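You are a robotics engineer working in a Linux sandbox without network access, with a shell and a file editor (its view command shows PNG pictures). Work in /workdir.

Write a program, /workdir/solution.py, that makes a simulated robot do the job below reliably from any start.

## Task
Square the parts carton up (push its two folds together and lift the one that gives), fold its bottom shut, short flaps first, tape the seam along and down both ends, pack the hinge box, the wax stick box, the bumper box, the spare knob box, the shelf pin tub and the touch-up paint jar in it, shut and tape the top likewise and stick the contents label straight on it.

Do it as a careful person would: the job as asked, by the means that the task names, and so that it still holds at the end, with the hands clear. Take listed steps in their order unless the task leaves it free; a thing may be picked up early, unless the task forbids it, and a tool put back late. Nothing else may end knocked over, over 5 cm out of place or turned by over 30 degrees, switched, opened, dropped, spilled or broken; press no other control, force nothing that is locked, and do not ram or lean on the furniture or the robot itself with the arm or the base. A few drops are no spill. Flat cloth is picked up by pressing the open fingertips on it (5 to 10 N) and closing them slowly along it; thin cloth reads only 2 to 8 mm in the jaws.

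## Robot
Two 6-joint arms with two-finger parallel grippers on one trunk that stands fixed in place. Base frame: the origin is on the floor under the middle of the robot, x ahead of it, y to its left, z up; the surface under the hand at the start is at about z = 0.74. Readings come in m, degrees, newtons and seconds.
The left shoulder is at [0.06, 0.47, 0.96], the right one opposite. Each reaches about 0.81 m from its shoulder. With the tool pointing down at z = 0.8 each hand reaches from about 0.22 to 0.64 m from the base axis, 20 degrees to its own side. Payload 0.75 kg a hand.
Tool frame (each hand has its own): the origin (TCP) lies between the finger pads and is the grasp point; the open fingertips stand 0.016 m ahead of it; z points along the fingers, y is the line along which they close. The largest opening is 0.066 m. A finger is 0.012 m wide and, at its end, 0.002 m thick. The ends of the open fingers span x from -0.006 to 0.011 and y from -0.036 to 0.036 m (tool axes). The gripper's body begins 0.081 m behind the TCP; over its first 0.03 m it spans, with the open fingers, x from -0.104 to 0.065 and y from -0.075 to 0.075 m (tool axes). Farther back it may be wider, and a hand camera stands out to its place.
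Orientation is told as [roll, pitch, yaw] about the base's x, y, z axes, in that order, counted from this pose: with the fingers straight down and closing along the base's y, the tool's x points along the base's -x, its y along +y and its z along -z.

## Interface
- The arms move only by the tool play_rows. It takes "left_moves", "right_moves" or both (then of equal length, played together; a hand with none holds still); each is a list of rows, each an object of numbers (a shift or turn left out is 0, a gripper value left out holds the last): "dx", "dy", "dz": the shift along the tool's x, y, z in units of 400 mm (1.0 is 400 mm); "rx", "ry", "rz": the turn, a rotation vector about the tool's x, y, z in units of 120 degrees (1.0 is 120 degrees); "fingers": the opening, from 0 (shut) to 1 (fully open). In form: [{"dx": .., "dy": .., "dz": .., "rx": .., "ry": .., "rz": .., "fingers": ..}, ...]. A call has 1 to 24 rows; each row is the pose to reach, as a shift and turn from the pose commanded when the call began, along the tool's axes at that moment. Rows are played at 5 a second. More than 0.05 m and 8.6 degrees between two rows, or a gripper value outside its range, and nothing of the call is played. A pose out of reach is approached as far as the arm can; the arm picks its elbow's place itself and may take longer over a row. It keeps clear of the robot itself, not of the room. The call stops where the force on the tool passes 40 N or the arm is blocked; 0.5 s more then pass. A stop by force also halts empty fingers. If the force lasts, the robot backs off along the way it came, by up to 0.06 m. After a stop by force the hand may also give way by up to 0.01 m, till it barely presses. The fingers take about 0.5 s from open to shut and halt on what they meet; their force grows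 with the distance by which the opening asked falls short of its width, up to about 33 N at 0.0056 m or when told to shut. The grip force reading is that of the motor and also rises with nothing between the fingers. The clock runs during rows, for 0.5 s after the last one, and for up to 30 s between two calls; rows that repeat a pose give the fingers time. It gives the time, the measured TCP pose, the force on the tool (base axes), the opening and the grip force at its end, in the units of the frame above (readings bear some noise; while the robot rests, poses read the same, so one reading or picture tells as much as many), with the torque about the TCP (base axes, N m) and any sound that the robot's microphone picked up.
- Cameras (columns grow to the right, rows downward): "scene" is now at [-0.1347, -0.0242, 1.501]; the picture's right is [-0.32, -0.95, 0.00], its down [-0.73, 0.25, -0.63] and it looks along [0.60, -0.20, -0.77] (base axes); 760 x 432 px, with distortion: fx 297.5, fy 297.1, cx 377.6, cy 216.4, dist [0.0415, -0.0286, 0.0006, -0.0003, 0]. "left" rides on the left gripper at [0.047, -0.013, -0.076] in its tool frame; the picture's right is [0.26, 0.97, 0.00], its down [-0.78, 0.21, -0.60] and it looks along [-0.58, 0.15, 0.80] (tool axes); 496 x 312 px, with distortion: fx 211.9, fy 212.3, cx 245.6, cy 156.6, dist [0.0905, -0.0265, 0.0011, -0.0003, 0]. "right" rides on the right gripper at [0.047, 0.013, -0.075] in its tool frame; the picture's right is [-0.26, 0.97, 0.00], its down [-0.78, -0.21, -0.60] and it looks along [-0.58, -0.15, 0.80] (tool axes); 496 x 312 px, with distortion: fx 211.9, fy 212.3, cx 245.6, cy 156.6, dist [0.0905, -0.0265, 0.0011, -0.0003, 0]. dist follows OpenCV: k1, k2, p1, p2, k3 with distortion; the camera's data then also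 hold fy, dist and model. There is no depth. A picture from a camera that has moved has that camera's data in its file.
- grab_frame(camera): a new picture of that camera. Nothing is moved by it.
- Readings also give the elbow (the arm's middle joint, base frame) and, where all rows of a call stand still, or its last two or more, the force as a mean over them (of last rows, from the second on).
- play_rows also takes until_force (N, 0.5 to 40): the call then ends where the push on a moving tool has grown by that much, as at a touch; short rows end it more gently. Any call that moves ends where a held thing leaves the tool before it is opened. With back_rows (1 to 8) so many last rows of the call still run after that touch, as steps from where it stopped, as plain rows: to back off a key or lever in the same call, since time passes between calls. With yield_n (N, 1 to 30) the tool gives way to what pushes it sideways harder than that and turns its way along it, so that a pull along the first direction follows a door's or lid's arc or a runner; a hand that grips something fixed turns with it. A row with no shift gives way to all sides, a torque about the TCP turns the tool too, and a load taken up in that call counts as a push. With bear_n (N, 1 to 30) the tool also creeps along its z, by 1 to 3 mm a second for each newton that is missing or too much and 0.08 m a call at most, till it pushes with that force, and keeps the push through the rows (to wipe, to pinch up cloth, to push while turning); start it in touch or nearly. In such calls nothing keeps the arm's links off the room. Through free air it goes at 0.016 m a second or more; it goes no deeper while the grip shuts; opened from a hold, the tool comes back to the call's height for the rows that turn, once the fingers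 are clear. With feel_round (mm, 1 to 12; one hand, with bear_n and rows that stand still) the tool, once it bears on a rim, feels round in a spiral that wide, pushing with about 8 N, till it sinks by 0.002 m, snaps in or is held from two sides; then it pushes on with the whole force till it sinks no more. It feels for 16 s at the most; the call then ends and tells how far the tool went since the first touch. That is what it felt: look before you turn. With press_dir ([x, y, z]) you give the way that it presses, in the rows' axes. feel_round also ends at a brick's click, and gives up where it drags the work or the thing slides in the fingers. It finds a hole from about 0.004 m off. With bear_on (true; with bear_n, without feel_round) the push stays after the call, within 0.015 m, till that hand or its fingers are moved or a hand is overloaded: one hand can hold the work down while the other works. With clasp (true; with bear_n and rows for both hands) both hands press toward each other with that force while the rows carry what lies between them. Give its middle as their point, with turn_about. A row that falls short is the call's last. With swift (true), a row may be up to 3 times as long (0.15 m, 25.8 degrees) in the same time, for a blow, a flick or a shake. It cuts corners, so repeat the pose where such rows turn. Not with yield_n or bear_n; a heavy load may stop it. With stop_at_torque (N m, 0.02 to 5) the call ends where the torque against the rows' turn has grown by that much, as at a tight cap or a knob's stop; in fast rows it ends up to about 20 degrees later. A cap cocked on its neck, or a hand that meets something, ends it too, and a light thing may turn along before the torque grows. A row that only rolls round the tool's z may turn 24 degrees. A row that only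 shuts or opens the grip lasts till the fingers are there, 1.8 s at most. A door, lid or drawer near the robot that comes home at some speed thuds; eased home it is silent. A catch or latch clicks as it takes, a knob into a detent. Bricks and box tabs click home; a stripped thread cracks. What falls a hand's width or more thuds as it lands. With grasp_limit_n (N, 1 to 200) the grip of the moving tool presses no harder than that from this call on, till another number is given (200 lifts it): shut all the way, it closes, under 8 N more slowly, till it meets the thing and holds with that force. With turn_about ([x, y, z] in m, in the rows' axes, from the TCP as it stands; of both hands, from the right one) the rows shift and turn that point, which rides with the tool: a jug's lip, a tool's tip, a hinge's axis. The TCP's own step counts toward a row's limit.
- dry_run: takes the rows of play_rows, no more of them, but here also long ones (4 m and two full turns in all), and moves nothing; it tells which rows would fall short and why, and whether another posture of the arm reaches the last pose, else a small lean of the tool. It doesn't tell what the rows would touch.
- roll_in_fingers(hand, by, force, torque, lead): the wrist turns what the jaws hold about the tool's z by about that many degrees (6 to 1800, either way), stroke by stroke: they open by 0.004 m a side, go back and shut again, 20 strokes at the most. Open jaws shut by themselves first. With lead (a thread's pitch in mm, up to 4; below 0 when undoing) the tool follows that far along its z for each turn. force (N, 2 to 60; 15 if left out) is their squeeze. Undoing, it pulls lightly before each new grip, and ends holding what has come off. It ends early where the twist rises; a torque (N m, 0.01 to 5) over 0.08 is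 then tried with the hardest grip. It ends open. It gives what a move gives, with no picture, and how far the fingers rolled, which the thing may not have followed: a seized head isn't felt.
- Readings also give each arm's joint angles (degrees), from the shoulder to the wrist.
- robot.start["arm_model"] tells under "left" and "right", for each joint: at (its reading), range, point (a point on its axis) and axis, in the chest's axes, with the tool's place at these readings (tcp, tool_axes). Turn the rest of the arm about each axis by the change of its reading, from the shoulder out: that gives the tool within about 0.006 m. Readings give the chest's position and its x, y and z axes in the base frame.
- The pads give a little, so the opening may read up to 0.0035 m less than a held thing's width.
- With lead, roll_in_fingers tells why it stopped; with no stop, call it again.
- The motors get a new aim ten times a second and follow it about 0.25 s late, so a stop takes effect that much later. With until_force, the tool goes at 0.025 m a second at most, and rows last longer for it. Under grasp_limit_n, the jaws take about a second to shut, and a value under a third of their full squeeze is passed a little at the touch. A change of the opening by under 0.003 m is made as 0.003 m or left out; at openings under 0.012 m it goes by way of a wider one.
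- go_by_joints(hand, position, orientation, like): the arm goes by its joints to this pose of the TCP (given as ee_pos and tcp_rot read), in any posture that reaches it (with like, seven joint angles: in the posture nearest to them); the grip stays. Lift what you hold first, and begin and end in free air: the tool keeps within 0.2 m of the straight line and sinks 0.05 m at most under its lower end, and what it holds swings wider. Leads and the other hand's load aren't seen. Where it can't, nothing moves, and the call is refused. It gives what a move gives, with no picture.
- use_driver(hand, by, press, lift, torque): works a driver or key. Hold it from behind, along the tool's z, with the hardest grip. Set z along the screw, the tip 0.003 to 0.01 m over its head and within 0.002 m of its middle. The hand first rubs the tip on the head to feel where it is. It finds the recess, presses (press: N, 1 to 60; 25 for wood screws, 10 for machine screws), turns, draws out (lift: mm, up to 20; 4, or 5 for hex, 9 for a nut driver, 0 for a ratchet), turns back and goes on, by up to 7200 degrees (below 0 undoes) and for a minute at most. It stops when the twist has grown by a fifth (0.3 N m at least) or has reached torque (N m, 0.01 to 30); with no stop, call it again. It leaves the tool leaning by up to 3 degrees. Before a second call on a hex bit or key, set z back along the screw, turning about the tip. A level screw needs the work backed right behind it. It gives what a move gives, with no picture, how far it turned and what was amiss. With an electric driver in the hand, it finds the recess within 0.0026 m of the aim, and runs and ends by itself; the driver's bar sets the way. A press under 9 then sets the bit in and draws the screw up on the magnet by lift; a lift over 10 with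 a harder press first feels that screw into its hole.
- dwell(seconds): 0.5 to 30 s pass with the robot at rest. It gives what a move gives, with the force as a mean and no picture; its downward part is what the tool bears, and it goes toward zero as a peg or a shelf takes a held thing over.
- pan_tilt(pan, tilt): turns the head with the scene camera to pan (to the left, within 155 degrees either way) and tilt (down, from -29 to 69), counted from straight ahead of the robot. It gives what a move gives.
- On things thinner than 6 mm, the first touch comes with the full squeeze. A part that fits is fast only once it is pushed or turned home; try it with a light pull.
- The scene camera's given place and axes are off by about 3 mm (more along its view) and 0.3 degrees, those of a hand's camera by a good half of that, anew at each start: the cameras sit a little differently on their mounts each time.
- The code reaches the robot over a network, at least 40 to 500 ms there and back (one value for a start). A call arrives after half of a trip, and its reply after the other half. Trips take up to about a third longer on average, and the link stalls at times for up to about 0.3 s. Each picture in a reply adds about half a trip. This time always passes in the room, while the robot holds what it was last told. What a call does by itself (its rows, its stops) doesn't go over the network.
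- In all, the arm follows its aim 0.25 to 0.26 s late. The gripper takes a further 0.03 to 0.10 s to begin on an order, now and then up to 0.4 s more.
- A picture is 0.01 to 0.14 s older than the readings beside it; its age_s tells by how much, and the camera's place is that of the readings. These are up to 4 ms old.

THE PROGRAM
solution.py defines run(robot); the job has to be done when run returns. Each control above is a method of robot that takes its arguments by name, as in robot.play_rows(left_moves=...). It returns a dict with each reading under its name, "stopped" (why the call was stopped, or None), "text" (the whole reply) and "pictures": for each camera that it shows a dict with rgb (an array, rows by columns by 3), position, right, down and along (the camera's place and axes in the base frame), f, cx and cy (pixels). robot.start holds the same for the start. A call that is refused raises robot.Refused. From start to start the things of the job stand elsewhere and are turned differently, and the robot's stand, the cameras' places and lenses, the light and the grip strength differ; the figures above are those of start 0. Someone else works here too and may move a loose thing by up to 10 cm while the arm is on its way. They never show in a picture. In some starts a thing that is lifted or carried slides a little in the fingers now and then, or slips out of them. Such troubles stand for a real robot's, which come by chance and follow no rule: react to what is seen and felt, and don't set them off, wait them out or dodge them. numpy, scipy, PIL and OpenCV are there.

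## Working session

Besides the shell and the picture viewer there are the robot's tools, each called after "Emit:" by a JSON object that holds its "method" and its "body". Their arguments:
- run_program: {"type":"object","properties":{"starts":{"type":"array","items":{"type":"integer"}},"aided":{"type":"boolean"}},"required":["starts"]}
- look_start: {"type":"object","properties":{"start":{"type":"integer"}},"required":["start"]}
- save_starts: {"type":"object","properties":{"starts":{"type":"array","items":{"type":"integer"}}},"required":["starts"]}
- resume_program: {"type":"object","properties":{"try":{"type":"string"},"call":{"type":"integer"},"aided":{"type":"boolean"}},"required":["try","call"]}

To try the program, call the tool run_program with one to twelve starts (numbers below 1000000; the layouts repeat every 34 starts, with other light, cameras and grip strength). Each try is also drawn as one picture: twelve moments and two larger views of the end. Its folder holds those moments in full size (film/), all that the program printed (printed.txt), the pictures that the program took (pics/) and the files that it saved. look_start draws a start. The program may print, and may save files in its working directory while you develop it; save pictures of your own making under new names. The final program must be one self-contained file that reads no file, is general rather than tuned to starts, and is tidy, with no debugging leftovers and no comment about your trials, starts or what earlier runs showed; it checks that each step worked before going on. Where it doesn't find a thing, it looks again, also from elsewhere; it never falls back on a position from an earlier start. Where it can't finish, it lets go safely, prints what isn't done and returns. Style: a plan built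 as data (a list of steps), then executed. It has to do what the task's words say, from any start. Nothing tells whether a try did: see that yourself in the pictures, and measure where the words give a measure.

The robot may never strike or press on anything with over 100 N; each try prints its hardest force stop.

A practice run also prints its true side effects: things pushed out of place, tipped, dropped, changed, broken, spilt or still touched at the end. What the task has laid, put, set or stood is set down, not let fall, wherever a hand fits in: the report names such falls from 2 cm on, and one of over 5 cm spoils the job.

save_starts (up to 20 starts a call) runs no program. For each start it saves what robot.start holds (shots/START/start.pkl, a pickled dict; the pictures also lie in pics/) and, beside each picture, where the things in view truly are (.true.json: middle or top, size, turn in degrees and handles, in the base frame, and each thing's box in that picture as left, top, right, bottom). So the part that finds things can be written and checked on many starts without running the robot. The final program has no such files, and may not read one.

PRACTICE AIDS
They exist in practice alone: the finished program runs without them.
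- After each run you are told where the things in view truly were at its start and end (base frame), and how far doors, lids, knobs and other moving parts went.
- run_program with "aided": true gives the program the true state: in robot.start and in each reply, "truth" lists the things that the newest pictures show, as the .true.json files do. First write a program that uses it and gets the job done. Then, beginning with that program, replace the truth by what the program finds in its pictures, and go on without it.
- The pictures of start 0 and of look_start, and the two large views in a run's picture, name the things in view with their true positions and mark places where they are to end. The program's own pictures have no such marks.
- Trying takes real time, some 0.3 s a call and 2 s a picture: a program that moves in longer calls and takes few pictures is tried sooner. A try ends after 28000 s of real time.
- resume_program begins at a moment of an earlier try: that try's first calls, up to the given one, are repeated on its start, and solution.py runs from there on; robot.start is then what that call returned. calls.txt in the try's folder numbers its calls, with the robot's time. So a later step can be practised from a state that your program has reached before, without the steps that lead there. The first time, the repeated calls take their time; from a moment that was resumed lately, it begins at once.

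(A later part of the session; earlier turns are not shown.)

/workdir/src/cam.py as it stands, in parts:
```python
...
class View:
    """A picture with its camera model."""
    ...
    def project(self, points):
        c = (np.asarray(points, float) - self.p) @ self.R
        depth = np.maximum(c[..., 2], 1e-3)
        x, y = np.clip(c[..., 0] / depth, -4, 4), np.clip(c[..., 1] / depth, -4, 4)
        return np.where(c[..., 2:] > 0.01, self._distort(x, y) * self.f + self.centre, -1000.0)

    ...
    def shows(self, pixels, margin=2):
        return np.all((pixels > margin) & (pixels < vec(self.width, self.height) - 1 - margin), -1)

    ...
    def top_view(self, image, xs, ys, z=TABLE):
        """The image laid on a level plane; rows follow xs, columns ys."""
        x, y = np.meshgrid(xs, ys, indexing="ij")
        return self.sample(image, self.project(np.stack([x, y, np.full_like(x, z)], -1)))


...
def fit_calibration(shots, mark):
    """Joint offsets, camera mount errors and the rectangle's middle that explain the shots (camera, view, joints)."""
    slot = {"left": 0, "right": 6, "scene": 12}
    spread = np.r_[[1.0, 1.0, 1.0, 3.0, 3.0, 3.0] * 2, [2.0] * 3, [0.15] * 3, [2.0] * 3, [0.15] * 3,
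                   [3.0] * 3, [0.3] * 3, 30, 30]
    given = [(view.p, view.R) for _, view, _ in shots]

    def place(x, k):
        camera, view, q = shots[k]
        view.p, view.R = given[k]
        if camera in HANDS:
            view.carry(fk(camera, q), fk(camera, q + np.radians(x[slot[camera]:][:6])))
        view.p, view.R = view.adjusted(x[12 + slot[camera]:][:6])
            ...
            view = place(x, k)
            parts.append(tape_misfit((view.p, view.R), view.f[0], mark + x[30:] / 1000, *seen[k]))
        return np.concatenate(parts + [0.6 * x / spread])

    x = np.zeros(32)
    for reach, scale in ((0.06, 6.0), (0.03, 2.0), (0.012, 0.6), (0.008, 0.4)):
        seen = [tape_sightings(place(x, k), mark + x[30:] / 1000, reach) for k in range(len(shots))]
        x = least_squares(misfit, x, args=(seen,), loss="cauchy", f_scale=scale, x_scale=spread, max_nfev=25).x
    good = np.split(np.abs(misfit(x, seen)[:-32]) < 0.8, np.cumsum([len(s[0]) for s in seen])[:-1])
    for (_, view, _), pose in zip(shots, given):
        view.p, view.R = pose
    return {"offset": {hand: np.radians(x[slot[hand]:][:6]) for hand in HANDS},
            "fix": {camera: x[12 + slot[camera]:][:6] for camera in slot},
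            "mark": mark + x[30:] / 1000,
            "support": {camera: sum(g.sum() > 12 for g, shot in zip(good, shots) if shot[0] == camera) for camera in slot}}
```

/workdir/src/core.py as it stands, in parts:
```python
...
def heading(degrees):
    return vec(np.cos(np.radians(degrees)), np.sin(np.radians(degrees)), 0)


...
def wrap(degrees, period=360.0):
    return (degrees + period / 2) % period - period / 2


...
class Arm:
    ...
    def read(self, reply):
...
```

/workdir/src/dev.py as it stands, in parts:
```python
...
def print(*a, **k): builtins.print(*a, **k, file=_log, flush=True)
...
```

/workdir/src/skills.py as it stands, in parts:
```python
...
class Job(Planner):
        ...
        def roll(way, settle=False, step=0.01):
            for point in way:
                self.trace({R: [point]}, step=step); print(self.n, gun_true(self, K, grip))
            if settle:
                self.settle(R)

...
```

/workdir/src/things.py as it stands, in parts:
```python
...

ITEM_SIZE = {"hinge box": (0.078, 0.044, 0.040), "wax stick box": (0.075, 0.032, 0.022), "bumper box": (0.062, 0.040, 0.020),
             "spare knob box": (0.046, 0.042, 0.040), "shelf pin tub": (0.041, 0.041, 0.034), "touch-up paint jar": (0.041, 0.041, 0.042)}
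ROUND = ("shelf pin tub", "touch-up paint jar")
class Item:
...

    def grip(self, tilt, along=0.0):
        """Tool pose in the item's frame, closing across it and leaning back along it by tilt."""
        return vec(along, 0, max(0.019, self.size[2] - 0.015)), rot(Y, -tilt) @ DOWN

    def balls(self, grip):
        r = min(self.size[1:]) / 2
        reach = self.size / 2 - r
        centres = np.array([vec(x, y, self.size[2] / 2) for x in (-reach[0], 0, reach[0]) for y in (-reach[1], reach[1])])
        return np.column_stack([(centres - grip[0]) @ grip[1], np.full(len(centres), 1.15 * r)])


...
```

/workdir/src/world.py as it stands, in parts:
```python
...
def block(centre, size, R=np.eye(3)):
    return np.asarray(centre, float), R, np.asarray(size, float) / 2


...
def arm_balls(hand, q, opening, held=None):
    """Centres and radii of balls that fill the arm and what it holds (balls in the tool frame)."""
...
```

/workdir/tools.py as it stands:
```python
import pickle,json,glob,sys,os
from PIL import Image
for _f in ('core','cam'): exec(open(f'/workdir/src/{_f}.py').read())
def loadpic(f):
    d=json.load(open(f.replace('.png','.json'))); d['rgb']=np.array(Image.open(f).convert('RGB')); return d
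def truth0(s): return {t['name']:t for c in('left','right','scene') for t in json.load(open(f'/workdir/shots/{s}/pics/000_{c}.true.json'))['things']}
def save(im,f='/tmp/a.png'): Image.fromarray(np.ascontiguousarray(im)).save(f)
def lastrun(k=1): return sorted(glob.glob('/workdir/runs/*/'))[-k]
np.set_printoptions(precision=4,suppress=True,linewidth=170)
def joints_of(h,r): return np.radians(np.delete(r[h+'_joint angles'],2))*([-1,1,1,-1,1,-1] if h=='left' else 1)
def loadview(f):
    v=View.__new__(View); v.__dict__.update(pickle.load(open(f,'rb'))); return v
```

View /tmp/a.png

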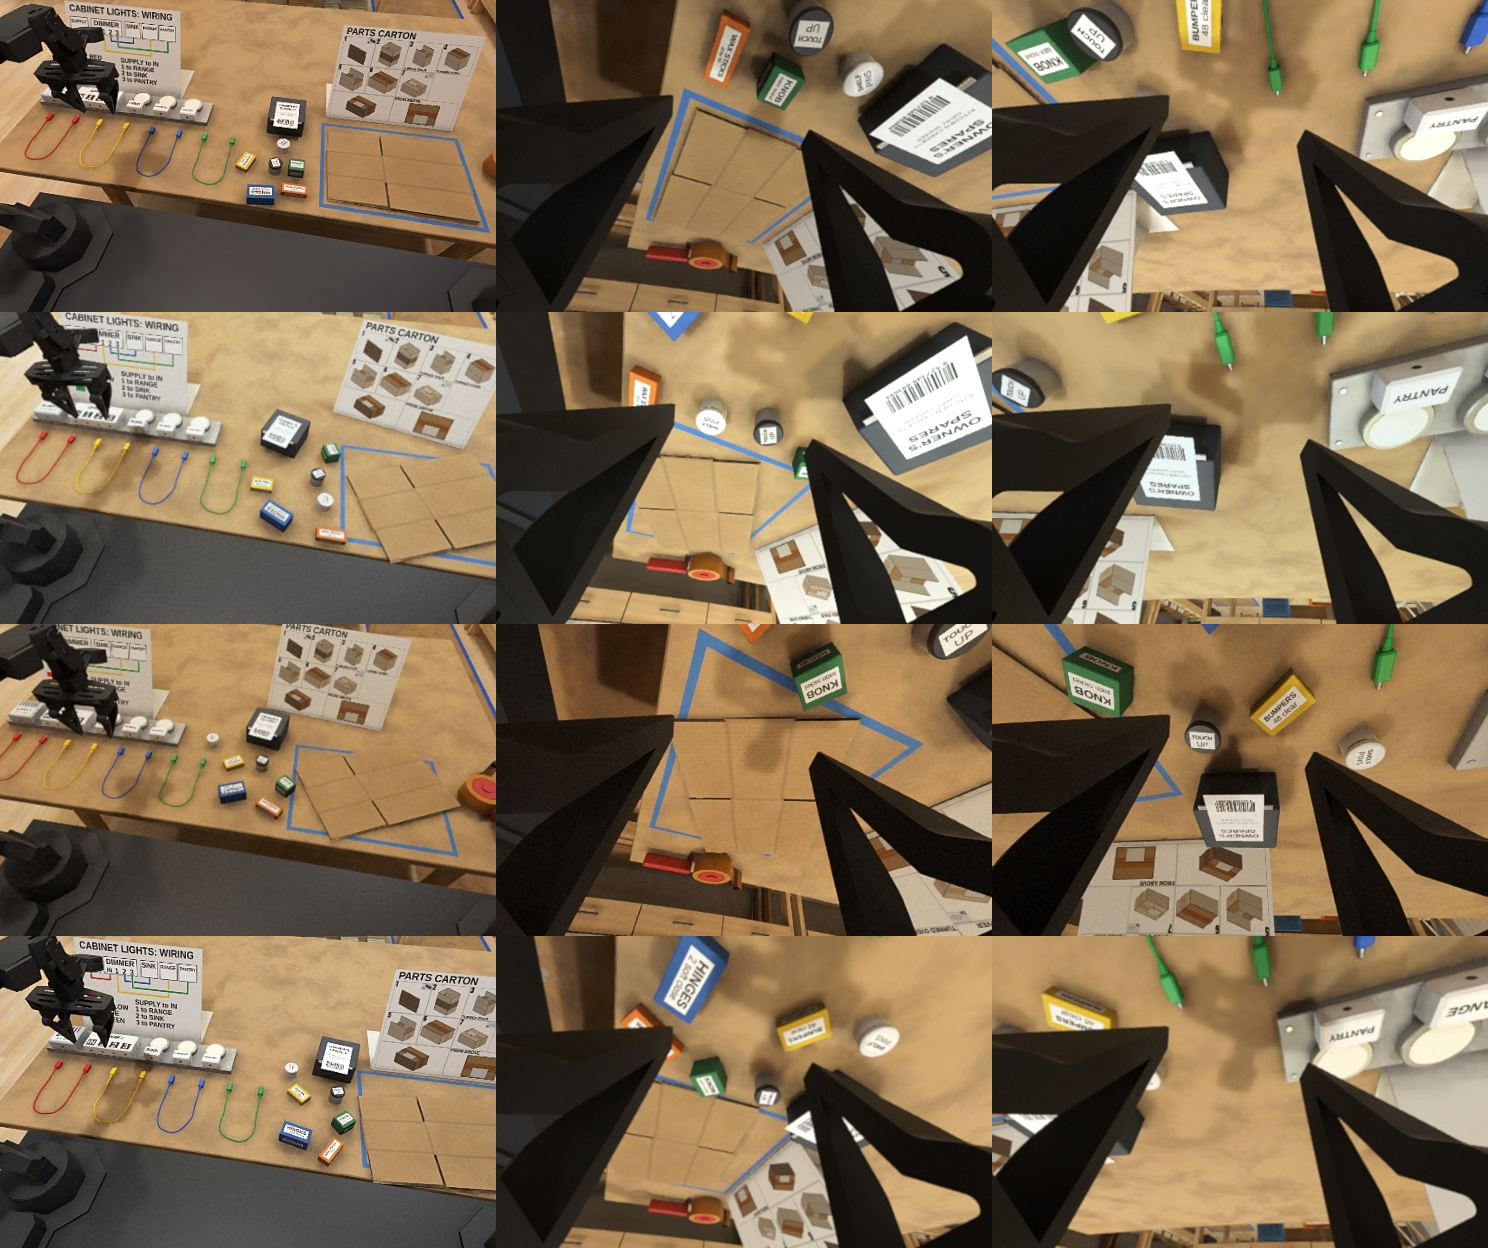

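```bash
cd /workdir; cat > /tmp/w/c1.py <<'E'
exec(open('/workdir/tools.py').read())
import matplotlib; matplotlib.use('Agg'); import matplotlib.pyplot as plt
N=['hinge box','wax stick box','bumper box','spare knob box','shelf pin tub','touch-up paint jar']; col=['b','orange','y','g','c','k']
def feats(v):
    l=np.log(cv2.GaussianBlur(v.rgb.astype(np.float32),(0,0),.6)+8); c=np.stack([l[...,0]-l[...,1],l[...,2]-l[...,1],l.mean(2)],-1)
    w=(c[...,0]>.08)&(c[...,0]<.6)&(c[...,1]<-.2)&(c[...,1]>-.9)&(c[...,2]>4.2); ref=np.median(c[w],0); return c-ref,ref,w
fig,ax=plt.subplots(2,2,figsize=(15,11)); refs=[]
def add(v,T,k):
    c,ref,w=feats(v); refs.append(ref)
    b=c[w][::400]; ax[k,0].plot(b[:,0],b[:,1],'.',c='brown',ms=1); ax[k,1].plot(b[:,1],b[:,2],'.',c='brown',ms=1)
    for n,cc in zip(N,col):
        t=T.get(n)
        if not t: continue
        s=np.array(t['size'])/2*.8; P=np.array([[x,y,z] for x in(-1,1) for y in(-1,1) for z in(-1,1)])*s*([.75,.75,1] if 'box' not in n else 1)
        px=v.project(t['centre']+P@rot(Z,t['yaw']).T)
        if not v.shows(px).all(): continue
        m=np.zeros(v.rgb.shape[:2],np.uint8); cv2.fillConvexPoly(m,cv2.convexHull(px.round().astype(np.int32)),1); d=c[m>0]; d=d[::max(1,len(d)//60)]
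        ax[k,0].plot(d[:,0],d[:,1],'.',c=cc,ms=2); ax[k,1].plot(d[:,1],d[:,2],'.',c=cc,ms=2)
for s in (0,2,9,18):
    for cam,d,q,T in pickle.load(open(f'/workdir/runs/073_start{s}/views.pkl','rb')):
        v=View.__new__(View); v.__dict__.update(d)
        if cam!='scene': add(v,T,1)
for s in range(20):
    T={t['name']:t for t in json.load(open(f'/workdir/shots/{s}/pics/000_scene.true.json'))['things']}
    add(View(loadpic(f'/workdir/shots/{s}/pics/000_scene.png')),T,0)
refs=np.array(refs); print(refs.min(0),refs.max(0),refs.mean(0))
for a in ax.flat: a.grid()
plt.tight_layout(); plt.savefig('/tmp/a.png',dpi=80)
E
python3 /tmp/w/c1.py
```

```text
Traceback (most recent call last):
  File "/tmp/w/c1.py", line 2, in <module>
    import matplotlib; matplotlib.use('Agg'); import matplotlib.pyplot as plt
    ^^^^^^^^^^^^^^^^^
ModuleNotFoundError: No module named 'matplotlib'
```

View /tmp/a.png

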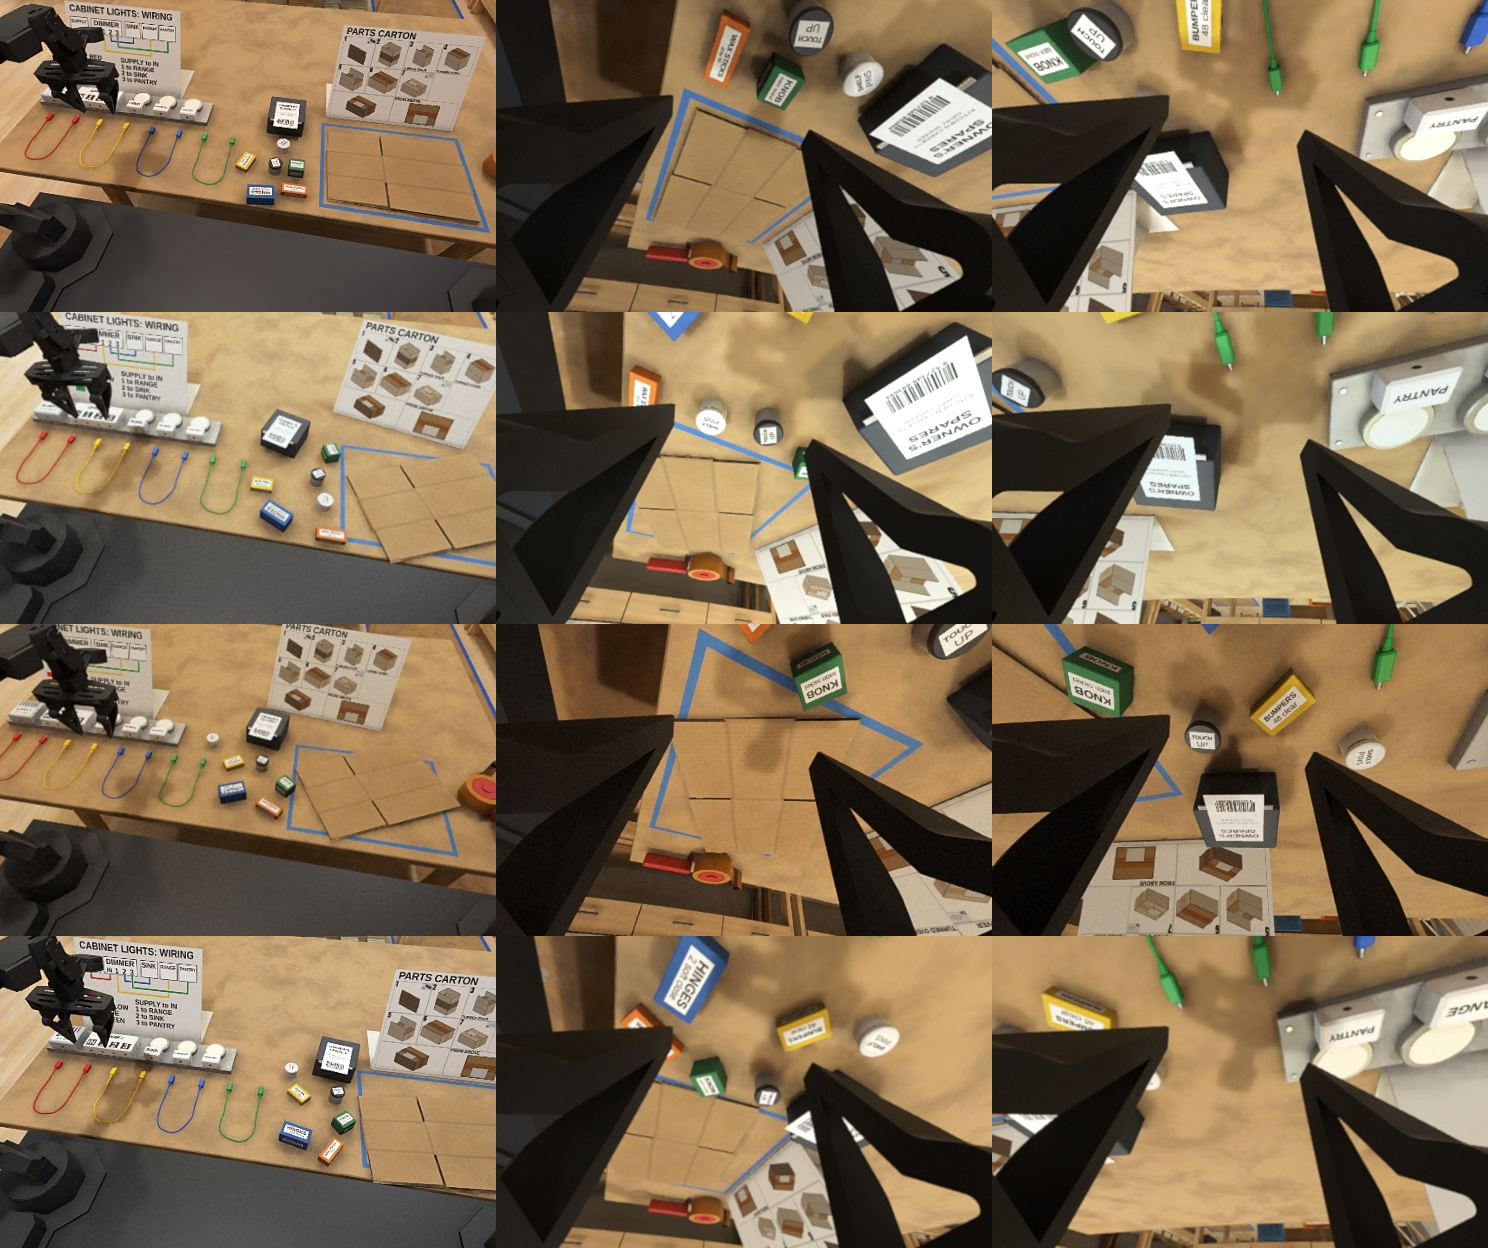

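```bash
cd /workdir; cat >> tools.py <<'E'
class Plot:
    C=dict(b=(0,0,255),orange=(255,110,0),y=(210,190,0),g=(0,160,0),c=(0,200,220),k=(0,0,0),brown=(190,140,140),r=(255,0,0))
    def __init__(s,x,y,w=520,h=400,step=.5):
        s.x,s.y,s.w,s.h=x,y,w,h; s.im=np.full((h,w,3),255,np.uint8)
        for v in np.arange(np.ceil(x[0]/step)*step,x[1],step): u=int(s.px(v,0)[0]); s.im[:,u]=220; cv2.putText(s.im,f'{v:g}',(u,h-4),0,.4,(0,0,0))
        for v in np.arange(np.ceil(y[0]/step)*step,y[1],step): u=min(h-1,int(s.px(0,v)[1])); s.im[u]=220; cv2.putText(s.im,f'{v:g}',(2,u),0,.4,(0,0,0))
    def px(s,a,b): return (a-s.x[0])/(s.x[1]-s.x[0])*s.w,(s.y[1]-b)/(s.y[1]-s.y[0])*s.h
    def plot(s,a,b,_=None,c='k',ms=1):
        for u,v in zip(*s.px(np.array(a),np.array(b))): cv2.circle(s.im,(int(u),int(v)),ms-1,s.C[c],-1)
E
sed -i '/matplotlib/d; s/^fig,ax=.*/ax=np.array([[Plot((-1.5,1.5),(-1.5,2)),Plot((-1.5,2),(-2.5,1))] for _ in (0,1)]); refs=[]/; /a.grid/d; s/^plt.tight.*/save(np.vstack([np.hstack([a.im for a in r]) for r in ax]))/' /tmp/w/c1.py; python3 /tmp/w/c1.py
```

```text
[ 0.1332 -0.4477  4.7858] [ 0.2768 -0.3281  5.145 ] [ 0.2154 -0.387   4.9462]
```

View /tmp/a.png

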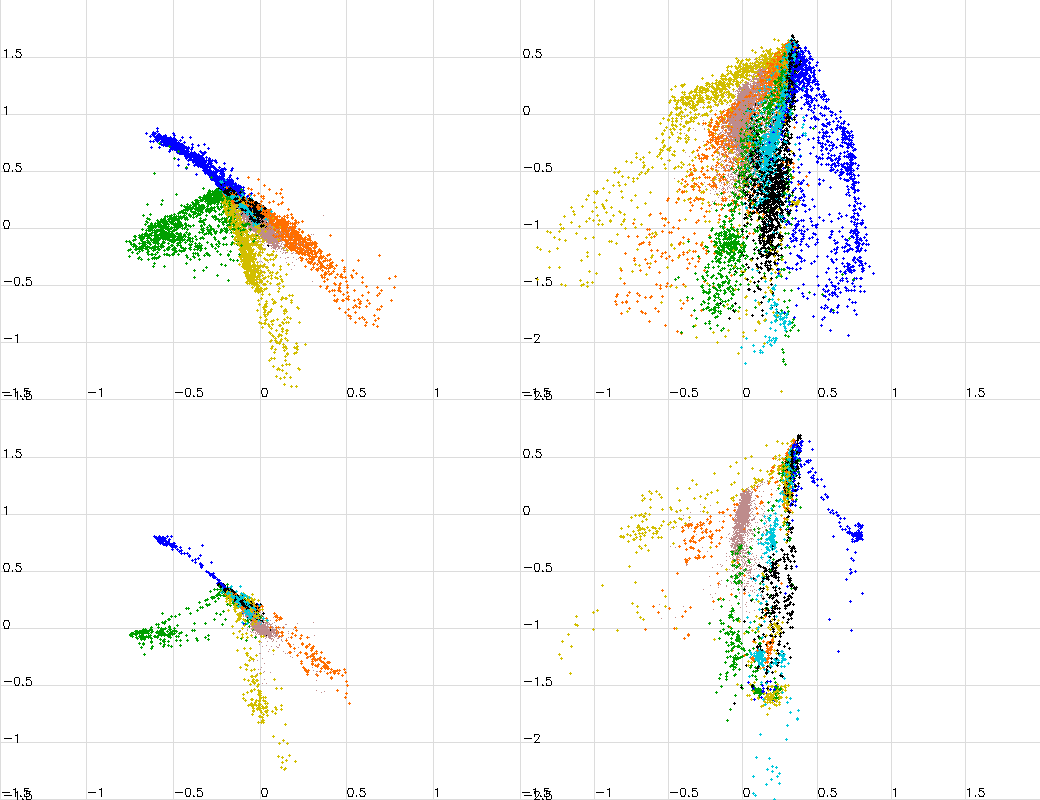

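```bash
cd /workdir; cat > src/vision.py <<'E'


# ---------------------------------------------------------------- fitting shapes to pictures

TINTS = {"blue": [(0, 2.0, -0.4)], "green": [(-1.7, 0, 0), (-1.7, -1.7, 0)], "yellow": [(0, -1.8, 0), (-2.7, -1.8, 0)],
         "orange": [(3.3, 0, -0.1)], "red": [(1.2, 1.2, -0.15), (2.0, 0, -0.3)], "grey": [(0, 4.5, 0), (0, -4.5, 3.0)]}


class Sight(View):
    """A view that knows what stands in its way, with its colours counted from those of the bench."""

    def __init__(self, view, balls):
        self.__dict__.update(view.__dict__)
        self.balls, self.maps = balls, {}
        logs = np.log(cv2.GaussianBlur(self.rgb.astype(np.float32), (0, 0), 0.6) + 8)
        red, blue, light = logs[..., 0] - logs[..., 1], logs[..., 2] - logs[..., 1], logs.mean(2)
        wood = (np.abs(red - 0.24) < 0.16) & (np.abs(blue + 0.42) < 0.18) & (light > 4.4)
        usual = (0.215, -0.39, 4.95)
        self.red, self.blue, self.light = (m - (np.median(m[wood]) if wood.mean() > 0.05 else u) for m, u in zip((red, blue, light), usual))

    def tint(self, name):
        """How much each pixel has of a colour, from 0 to 1."""
        if name not in self.maps:
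            self.maps[name] = np.clip(np.min([a * self.red + b * self.blue + c for a, b, c in TINTS[name]], 0), 0, 1).astype(np.float32)
        return self.maps[name]

    def sees(self, points, blocks=()):
        """Which points lie in the picture, with neither an arm nor one of the blocks before them."""
        rays = points - self.p
        far = np.linalg.norm(rays, axis=1)
        rays = rays / far[:, None]
        centres, radii = self.balls[0] - self.p, self.balls[1] + 0.003
        along = rays @ centres.T
        hidden = ((centres ** 2).sum(1) - along ** 2 < radii ** 2) & (along > 0) & (along < far[:, None])
        seen = self.shows(self.project(points), 3) & ~hidden[:, np.linalg.norm(centres, axis=1) > radii + 0.004].any(1)
        for centre, R, half in blocks:
            ends = (np.stack([-half, half])[:, None] - (self.p - centre) @ R) / (rays @ R + 1e-12)
            enter, leave = ends.min(0).max(1), ends.max(0).min(1)
            seen &= ~((enter < leave) & (enter > 0) & (enter < far - 0.012))
        return seen


def corners(b):
    return b[0] + (np.array([(x, y, z) for x in (-1, 1) for y in (-1, 1) for z in (-1, 1)]) * b[2]) @ b[1].T


def ring(centre, radius, axes=np.eye(3)):
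    return centre + radius * np.array([heading(a) for a in range(0, 360, 20)]) @ axes.T


def outline(view, points, first=0):
    """The edges round a convex part, as pairs of indices counted from first."""
    hull = first + cv2.convexHull(view.project(points).astype(np.float32), returnPoints=False)[:, 0]
    return list(zip(hull, np.roll(hull, -1)))


def edge_points(view, points, edges, blocks=(), spacing=4.0):
    """Visible places along the edges: their weights on the points, their pixels and the edges' normals there."""
    pixels, rows, directions = view.project(points), [], []
    for a, b in edges:
        n = int(np.clip(np.linalg.norm(pixels[a] - pixels[b]) / spacing, 1, 24))
        weights = np.zeros((n, len(points)))
        weights[:, b] = (np.arange(n) + 0.5) / n
        weights[:, a] = 1 - weights[:, b]
        rows.append(weights)
        directions += [points[b] - points[a]] * n
    weights = np.vstack(rows)
    seen = view.sees(weights @ points, blocks)
    places = weights[seen] @ points
    at = view.project(places)
    along = view.project(places + 0.01 * np.array(directions)[seen]) - at
    return weights[seen], at, along[:, ::-1] * [1, -1] / (np.linalg.norm(along, axis=1)[:, None] + 1e-9)


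def edge_strength(view, tint, at, normals, offsets):
    """How much like an edge the picture is at offsets (half a pixel apart) along the normals.

    With a tint, that is the tint's fall toward the outside; without one, any step or line in the brightness."""
    wide = np.r_[offsets[0] - np.arange(4, 0, -1) / 2, offsets, offsets[-1] + np.arange(1, 5) / 2]
    across = at[:, None] + wide[:, None] * normals[:, None]
    image, along = view.tint(tint) if tint else view.light, normals[:, None, ::-1] * [1, -1]
    profile = np.mean([view.sample(image, across + k * along) for k in ((-1, 0, 1) if tint else (-2, -1, 0, 1, 2))], 0)
    step = profile[:, 2:-6] - profile[:, 6:-2]
    if tint:
        return np.maximum(step, 0)
    line = (profile[:, :-8] + profile[:, 8:]) / 2 - profile[:, 4:-4]
    return np.tanh(np.hypot(step, line) / 0.6) * 4


def fit_shape(shape, edges, x, spread, views, reaches, blocks=lambda x: ()):
    """Parameters near x for which the points shape(x) fit the pictures, and the share of their edges that is found there.

    edges(view, points) gives pairs of a tint and its edges; reaches are the ever shorter distances searched, in metres."""
    x, first = np.array(x, float), np.array(x, float)

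    def misfit(x, found):
        points = shape(x)
        return np.concatenate([((view.project(weights @ points) - at) * normals).sum(1) for view, weights, at, normals in found] + [np.zeros(0)])

    for reach in reaches:
        points, found, looked = shape(x), [], 0
        for view in views:
            span = np.ceil(2 * max(1.5, reach * view.f[0] / np.linalg.norm(points.mean(0) - view.p))) / 2
            offsets = np.arange(-span, span + 0.1, 0.5)
            for tint, pairs in edges(view, points):
                weights, at, normals = edge_points(view, points, pairs, blocks(x))
                looked += len(at)
                if len(at):
                    strength = edge_strength(view, tint, at, normals, offsets)
                    best = (strength * np.exp(-0.7 * (offsets / span) ** 2)).argmax(1)
                    near = strength ** 4 * (np.abs(offsets - offsets[best, None]) < 1.6)
                    good = strength[np.arange(len(at)), best] > 0.17
                    shift = (near @ offsets) / (near.sum(1) + 1e-12)
                    found.append((view, weights[good], (at + shift[:, None] * normals)[good], normals[good]))
        for _ in range(4):
            off = misfit(x, found)
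            slopes = np.column_stack([(misfit(x + 0.02 * step, found) - off) / 0.02 for step in np.diag(spread)])
            weighted = slopes.T / (1 + (off / max(0.7, span / 4)) ** 2)
            x -= spread * np.linalg.solve(weighted @ slopes + np.eye(len(x)), weighted @ off + (x - first) / spread)
    return x, float((np.abs(misfit(x, found)) < 1.3).sum() / max(looked, 12))


def tint_inside(view, image, points, blocks=()):
    """The image's mean within the outline of the points and in a band round it, and the share of the points in view."""
    pixels = view.project(points)
    seen = view.sees(points, blocks).mean()
    if seen < 0.3 or np.ptp(pixels, axis=0).max() > 400:
        return 0.0, 0.0, 0.0
    hull = cv2.convexHull(pixels.astype(np.float32))[:, 0]
    middle, rim = hull.mean(0), np.vstack([hull + k * (np.roll(hull, 1, 0) - hull) for k in (0, 0.33, 0.67)])
    inner, outer = (middle + np.array(k)[:, None, None] * (rim - middle) for k in ((0.3, 0.55, 0.7, 0.82), (1.3, 1.5)))
    return view.sample(image, inner).mean(), view.sample(image, outer).mean(), seen


def peaks(image, count, apart):
    """Indices of the highest places of an image."""
    rows, columns = np.nonzero((image == ndimage.maximum_filter(image, apart)) & (image > 0.08))
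    return sorted(zip(rows, columns), key=lambda at: -image[at])[:count]
E
cat > src/finding.py <<'E'


# ---------------------------------------------------------------- finding the things

def fit_item(item, views, reaches=(0.012, 0.006, 0.003), blocks=()):
    """The item moved to where the pictures show it, and how well it fits there."""
    def moved(x):
        return Item(item.name, vec(x[0], x[1], item.foot[2]), x[2], item.size)

    x, share = fit_shape(lambda x: moved(x).points(), lambda view, points: [(item.tint, outline(view, points))],
                         [*item.foot[:2], item.yaw], vec(0.02, 0.02, 0.01 if item.round else 30), views, reaches, lambda x: blocks)
    return moved(x), share


def likeness(item, view, blocks=()):
    """How well the picture's colours agree with the item standing there, from 0 to about 1."""
    points = item.points()
    inside, around, _ = tint_inside(view, view.tint(item.tint), points, blocks)
    filled = tint_inside(view, np.maximum(view.tint(item.tint), view.tint("grey")), points, blocks)[0]
    if item.round:
        light = tint_inside(view, view.light, points[len(points) // 2:], blocks)[0]
        return (inside - around) * np.clip(0.5 + (light + 0.1) * (4 if item.name == TUB else -4), 0, 1)
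    return min(1.0, inside / 0.4) * filled - around


def find_item(name, view, low, high, level=TABLE, blocks=()):
    """The likeliest place of an item between two corners of the bench, and how sure that is."""
    sample = Item(name, np.zeros(3), 0)
    xs, ys = np.arange(low[0], high[0], 0.004), np.arange(low[1], high[1], 0.004)
    top = view.top_view(view.tint(sample.tint), xs, ys, level + sample.size[2] / 2)
    blobs = cv2.GaussianBlur(top, (0, 0), 3.5) - 0.8 * cv2.GaussianBlur(top, (0, 0), 9)
    options = [(0.0, None)]
    for i, j in peaks(blobs, 6, 11):
        guesses = [Item(name, vec(xs[i] + dx, ys[j] + dy, level), yaw)
                   for yaw in ([0] if sample.round else range(0, 180, 15)) for dx in (-0.012, 0, 0.012) for dy in (-0.012, 0, 0.012)]
        item, share = fit_item(max(guesses, key=lambda guess: likeness(guess, view, blocks)), [view], blocks=blocks)
        options.append((share * likeness(item, view, blocks), item))
    return max(options, key=lambda option: option[0])[::-1]
E
python3 - <<'E'
import re
s=open('/workdir/src/things.py').read()
a=s.index('ITEM_SIZE ='); b=s.index('    def grip(')
s=s[:a]+'''HINGES, WAX, BUMPERS, KNOB, TUB, JAR = ("hinge box", "wax stick box", "bumper box", "spare knob box", "shelf pin tub",
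                                        "touch-up paint jar")
ITEMS = {HINGES: ("blue", (0.078, 0.044, 0.040)), WAX: ("orange", (0.075, 0.032, 0.022)), BUMPERS: ("yellow", (0.062, 0.040, 0.020)),
         KNOB: ("green", (0.046, 0.042, 0.040)), TUB: ("grey", (0.041, 0.041, 0.034)), JAR: ("grey", (0.041, 0.041, 0.042))}


class Item:
    """A thing to pack: the middle of its underside and the direction of its length."""

    def __init__(self, name, foot, yaw, size=None):
        self.name, self.foot, self.yaw = name, np.array(foot, float), yaw
        self.tint, self.round = ITEMS[name][0], name in (TUB, JAR)
        self.size = vec(*ITEMS[name][1]) if size is None else size

    def blocks(self):
        middle = self.foot + self.size[2] / 2 * Z
        if self.round:
            return [block(middle, self.size * [0.92, 0.38, 1], rot(Z, a)) for a in (0, 45, 90, 135)]
        return [block(middle, self.size, rot(Z, self.yaw))]

    def points(self):
        if self.round:
            return np.vstack([ring(self.foot, 0.019), ring(self.foot + self.size[2] * Z, 0.0205)])
        return corners(self.blocks()[0])

'''+s[b:]
open('/workdir/src/things.py','w').write(s)
E
cat > hdr.py <<'E'
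for _f in ('core','world','cam','calib','vision','carton','things','finding','ways','skills','dev','dev2'): exec(compile(open(f'/workdir/src/{_f}.py').read(),_f,'exec'))
E
cat >> tools.py <<'E'
def loadall():
    for f in ('world','calib','vision','carton','things','finding','ways'): exec(compile(open(f'/workdir/src/{f}.py').read(),f,'exec'),globals())
def mkview(d): v=View.__new__(View); v.__dict__.update(d); return v
def draw(im,v,P,edges,c=(255,0,255),k=1):
    for a,b in edges:
        px=v.project(np.linspace(P[a],P[b],8))
        if (px>-500).all(): cv2.polylines(im,[(((px+.5)*k-.5)*16).astype(np.int32)],False,c,1,cv2.LINE_AA,4)
E
cat > /tmp/w/v2.py <<'E'
exec(open('/workdir/tools.py').read()); loadall(); import time
NOB=(np.array([[0,0,5.]]),np.array([.01]))
for s in (0,2,9,18):
  V=pickle.load(open(f'/workdir/runs/073_start{s}/views.pkl','rb')); TT={}
  for x in V: TT.update(x[3])
  for k,(cam,d,q,T) in enumerate(V):
    v=Sight(mkview(d),NOB if cam=='scene' else arm_balls(cam,q,.066)); o=f'{s} {cam[0]}{k}'; t0=time.time()
    for n in ITEMS:
        t=TT[n]
        if cam=='scene': it,sc=find_item(n,v,(.22,-.25),(.7,.7))
        else:
            it=Item(n,vec(*t['centre'][:2],TABLE),t['yaw'])
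            if v.sees(it.points()).mean()<.7: o+=' '*21; continue
            it,sc=fit_item(it,[v]); sc*=likeness(it,v)
        e=(it.foot[:2]-t['centre'][:2])*1000
        o+=f" |{e[0]:5.1f}{e[1]:5.1f}{0 if it.round else wrap(it.yaw-t['yaw'],180):4.0f} {sc:.2f}"
    print(o,f'{time.time()-t0:.1f}')
E
python3 /tmp/w/v2.py
```

```text
0 s0 |  4.3 -0.5   1 0.97 |  8.1  0.4   1 0.62 |  6.6  0.7   0 0.64 |  4.8 -0.3   1 0.81 |  6.5  0.8   0 0.80 |-73.8 19.9   0 0.02 3.7
0 s1 |  4.7  1.9   0 0.97 | -6.2  6.1 -35 0.25 |  7.1  2.8  -0 0.59 |  4.9  1.3   1 0.79 |-79.0 19.0   0 0.87 |-73.5 20.7   0 0.05 3.0
0 s2 |  3.3  3.5   0 0.96 |  6.1  3.6  -2 0.48 |  5.7  4.5   0 0.68 |  3.5  3.6  -1 0.84 |-80.4 21.0   0 0.89 |-75.1 26.3   0 0.03 3.8
0 l3 |  3.5 -1.0  -1 0.96 |  5.4 -1.9  -0 0.90                                                                |  5.4 -2.7   0 0.31 0.1
0 l4                      |  4.9 -0.4   0 0.96                      |  4.3 -1.0  -1 0.57 |  6.0  0.8   0 0.64 |  5.2 -0.3   0 0.10 0.1
0 l5                                                                |  4.6 -1.7   2 0.72                      |  4.7 -1.7   0 0.00 0.0
0 l6                                                                                                                               0.0
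0 l7                                                                                                                               0.0
2 s0 |  5.1 -1.0   1 0.90 | -6.8  5.4 -33 0.20 |  8.5 -1.1  -1 0.35 |  9.8 -0.4 -11 0.62 |  8.1  0.4   0 0.84 |105.7 81.0   0 0.15 3.0
2 s1 |  6.1  2.0   2 0.93 |  6.9  2.8   1 0.42 |  9.0  1.8  -1 0.30 | 10.4  2.0 -14 0.57 |  8.3  2.8   0 0.90 |108.9 86.8   0 0.15 3.1
2 s2 |  5.1  4.2   3 0.87 |  5.4  4.8   0 0.37 |  8.1  3.3  -0 0.40 |  8.0  5.1  -4 0.60 | 88.0 26.3   0 0.90 |106.2 85.5   0 0.16 3.4
2 l3 |  2.9 -1.3   1 0.97                      |  2.6  0.5  -0 0.83                                                                0.0
2 l4                      |  3.3 -0.9   1 0.57                                           |  3.6 -0.5   0 0.63 |  4.4 -0.9   0 0.00 0.1
2 l5                                                                                                          |  3.4 -1.2   0 0.09 0.0
2 l6                                                                                                                               0.0
2 l7                                                                                                                               0.0
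9 s0 |  0.2  0.6  -2 0.85 |  0.4 -0.1  -1 0.50 |  2.1  1.7   2 0.51 |  2.2  1.9  13 0.65 |  0.9  0.9   0 0.91 |-42.4-96.7   0 0.01 4.2
9 s1 | -0.4 -1.0  -3 0.87 |  0.5 -1.6  -0 0.50 |  1.5  0.7  -2 0.41 |  0.7 -0.0   9 0.65 |  1.3  0.3   0 0.92 |-49.4-92.9   0 0.03 4.1
9 s2 | -0.4 -2.3  -5 0.88 |  0.0 -3.0  -0 0.50 |  1.1 -1.0   0 0.47 | -0.1 -1.9 -84 0.69 | -0.2 -1.4   0 0.90 |-48.2-93.9   0 0.01 4.1
9 l3                      | -1.5  0.2  -1 0.82 |  0.6  2.2  -1 0.30                                           | -1.3 -0.2   0 0.00 0.1
9 l4                                                                | -0.9 -0.8  -1 0.88                                           0.0
9 l5                                           |  0.9 -1.6   0 0.89 |  0.5 -3.3  -1 0.82 |  0.1 -0.4   0 0.55 |  0.9 -2.3   0 0.00 0.1
9 l6                                                                                                                               0.0
9 l7                                                                                                                               0.0
18 s0 |  2.7 -0.8   1 0.94 |  4.1 -1.6  -0 0.59 |  7.9 -1.7  -0 0.55 |  5.6 -0.9   9 0.81 |  4.2 -0.4   0 0.88 |108.9 51.0   0 0.09 4.1
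18 s1 |  3.2  1.4   1 0.95 |  4.1  0.6  -0 0.64 |  8.3  0.5  -1 0.53 |  5.2  0.9 -76 0.71 |  4.8  2.3   0 0.89 |110.0 55.2   0 0.26 3.6
18 s2 |  2.4  3.0   0 0.95 |  2.9  2.1  -0 0.76 | -6.5  3.5  55 0.25 |  3.9  2.3   6 0.76 |  4.1  4.0   0 0.91 |108.8 54.3   0 0.24 4.1
18 l3 |  1.1  1.6  -0 0.97                                                                                                          0.0
18 l4 |  2.7  0.8   0 0.74                      |  2.2 -0.9  -0 0.58 |  2.8 -2.2  -8 0.69 |  1.6 -0.3   0 0.87 |  2.6  0.4   0 0.00 0.1
18 l5                                           |  4.4  1.4  -1 0.25                                                                0.0
18 l6                                                                                                                               0.0
18 l7                                                                                                                               0.0
```

```bash
cd /workdir; cat > /tmp/w/cal1.py <<'E'
exec(open('/workdir/tools.py').read()); loadall()
src=open('/workdir/src/calib.py').read()
TRUE={0:(.48,-.345),2:(.43,-.395),9:(.48,-.245),18:(.43,-.445)}
def variant(s,fixed=False,size=None):
    t=src.replace("spread = np.r_[[1.0, 1.0, 1.0, 3.0, 3.0, 3.0] * 2, [2.0] * 3, [0.15] * 3, [2.0] * 3, [0.15] * 3,\n                   [3.0] * 3, [0.3] * 3, 30, 30]",
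      "spread = np.r_[[0.7,0.4,0.5, 2.0, 2.0, 2.5] * 2, [1.0,1.0,3.5], [0.15] * 3, [1.0,1.0,3.5], [0.15] * 3, [1.5,1.5,5], [0.3] * 3, %s]"%('.01,.01' if fixed else '30,30'))
    t=t.replace('    good = np.split','    r=misfit(x,seen); global RES; RES=(r[:-32],r[-32:],seen)\n    good = np.split')
    exec(t,globals())
    if size is not None: globals()['MARK']=vec(*size)
    S,mark=pickle.load(open(f'/workdir/runs/073_start{s}/shots.pkl','rb'))
    f=fit_calibration([(c,mkview(d),q) for c,d,q in S],vec(*TRUE[s]) if fixed else mark); r=RES[0]
    print(s,fixed,size,'mark',((f['mark']-TRUE[s])*1000).round(1),f'n{len(r)} cost {np.log1p((r/.4)**2).sum():.0f} med {np.median(np.abs(r)):.3f} prior {(RES[1]**2).sum()/.36:.0f}',*[np.degrees(v).round(2) for v in f['offset'].values()],f['fix']['scene'].round(2))
for s in TRUE:
    variant(s); variant(s,True)
for size in ((.326,.436),(.33,.44),(.33,.436),(.326,.44)): variant(0,False,size); variant(9,False,size)
E
python3 /tmp/w/cal1.py
```

```text
Traceback (most recent call last):
  File "/tmp/w/cal1.py", line 14, in <module>
    variant(s); variant(s,True)
    ~~~~~~~^^^
  File "/tmp/w/cal1.py", line 11, in variant
    f=fit_calibration([(c,mkview(d),q) for c,d,q in S],vec(*TRUE[s]) if fixed else mark); r=RES[0]
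                                                                                            ^^^
NameError: name 'RES' is not defined. Did you mean: 'REST'?
```

```bash
cd /workdir; sed -i "s#src/calib.py').read()#src/cam.py').read()#" /tmp/w/cal1.py; python3 /tmp/w/cal1.py
```

```text
0 False None mark [ 3.7 -0.3] n751 cost 212 med 0.118 prior 25 [-0.08 -0.29  0.85 -0.63 -3.27 -3.35] [-0.55 -0.23  0.31  1.09 -1.73 -0.52] [ 0.24 -0.96  5.42  0.21  0.21  0.04]
0 True None mark [ 0. -0.] n749 cost 436 med 0.121 prior 32 [-0.26 -0.62  1.34 -0.67 -3.42 -3.44] [-0.29 -0.51  0.77  1.01 -1.69 -0.37] [ 0.59 -0.16  2.52  0.1   0.24  0.05]
2 False None mark [ 4.4 -0.4] n542 cost 99 med 0.079 prior 18 [ 1.35 -0.04 -0.22 -3.51  0.4   0.33] [-0.17  0.11 -0.01  0.14 -1.3   2.28] [ 0.09 -0.07 -2.36 -0.02  0.47 -0.39]
2 True None mark [ 0. -0.] n543 cost 260 med 0.148 prior 90 [ 1.14 -0.14 -0.   -3.59  0.43  0.28] [ 0.2  -0.01  0.34  0.13 -1.18  2.37] [ 0.13  0.16 -5.08 -0.21  0.53 -0.4 ]
9 False None mark [-2.  -0.2] n491 cost 133 med 0.082 prior 10 [ 0.   -0.39  0.2  -0.85 -0.37 -0.27] [-0.3   0.05 -0.07  1.05  1.03  0.93] [ 0.08 -0.14 -0.14  0.29  0.23 -0.12]
9 True None mark [-0.  0.] n486 cost 168 med 0.101 prior 26 [ 0.11 -0.29  0.06 -0.81 -0.39 -0.18] [-0.51  0.13 -0.33  1.1   1.12  0.78] [ 0.03 -0.22  1.    0.37  0.18 -0.1 ]
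18 False None mark [2.9 0.5] n363 cost 77 med 0.084 prior 18 [-0.38  0.43 -0.18  1.88 -0.34 -0.97] [ 1.53 -0.06  0.07 -3.68 -0.82 -4.41] [ 0.07  0.22  0.31 -0.1   0.3   0.2 ]
18 True None mark [0. 0.] n359 cost 114 med 0.114 prior 31 [-0.54  0.33 -0.04  1.83 -0.33 -1.08] [ 1.5   0.17  0.22 -3.66 -0.83 -4.3 ] [-0.01  0.33 -0.43 -0.19  0.38  0.19]
0 False (0.326, 0.436) mark [ 2.1 -0.3] n750 cost 177 med 0.111 prior 22 [-0.15 -0.07  0.58 -0.63 -3.12 -3.45] [-0.45  0.13  0.22  1.07 -1.69 -0.47] [ 0.21 -1.68  9.32  0.13  0.26  0.03]
9 False (0.326, 0.436) mark [-3.8 -0.1] n493 cost 184 med 0.125 prior 13 [-0.07 -0.26  0.09 -0.88 -0.31 -0.43] [-0.11  0.3  -0.11  1.04  1.04  1.01] [ 0.06 -0.2   3.38  0.22  0.26 -0.13]
0 False (0.33, 0.44) mark [ 5.7 -0.7] n750 cost 313 med 0.145 prior 51 [-0.   -0.5   1.07 -0.59 -3.45 -3.21] [-0.73 -0.67  0.45  1.14 -1.82 -0.61] [ 0.28 -0.7   1.86  0.29  0.17  0.05]
9 False (0.33, 0.44) mark [-0.2  0.2] n488 cost 144 med 0.099 prior 9 [ 0.08 -0.55  0.33 -0.91 -0.42 -0.  ] [-0.44 -0.23 -0.01  1.08  1.    0.84] [ 0.09 -0.12 -3.77  0.34  0.18 -0.1 ]
0 False (0.33, 0.436) mark [3.  0.6] n747 cost 357 med 0.158 prior 93 [-0.17 -0.59  1.21 -0.61 -3.48 -3.27] [-0.43 -0.53  0.59  1.1  -1.74 -0.4 ] [11.06  0.22  3.57  0.24 -0.41  0.22]
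9 False (0.33, 0.436) mark [-1.9 -0.4] n489 cost 159 med 0.159 prior 18 [-0.07 -0.36  0.14 -0.85 -0.42  0.01] [-0.27 -0.12  0.13  1.04  0.97  1.1 ] [ 0.42  0.04  2.91  0.25  0.25 -0.08]
0 False (0.326, 0.44) mark [ 5.  -1.6] n750 cost 229 med 0.122 prior 132 [-0.01  0.05  0.42 -0.53 -3.14 -3.33] [-0.72  0.08 -0.    1.09 -1.72 -1.23] [ -0.4  -15.11   0.88  -0.51   0.26  -0.03]
9 False (0.326, 0.44) mark [-2.   0.1] n479 cost 218 med 0.125 prior 12 [ 0.21 -0.06 -0.04 -0.97 -0.18 -0.19] [-0.31  0.15 -0.21  1.06  1.01  0.79] [-0.05 -0.26 -3.18  0.34  0.19 -0.13]
```

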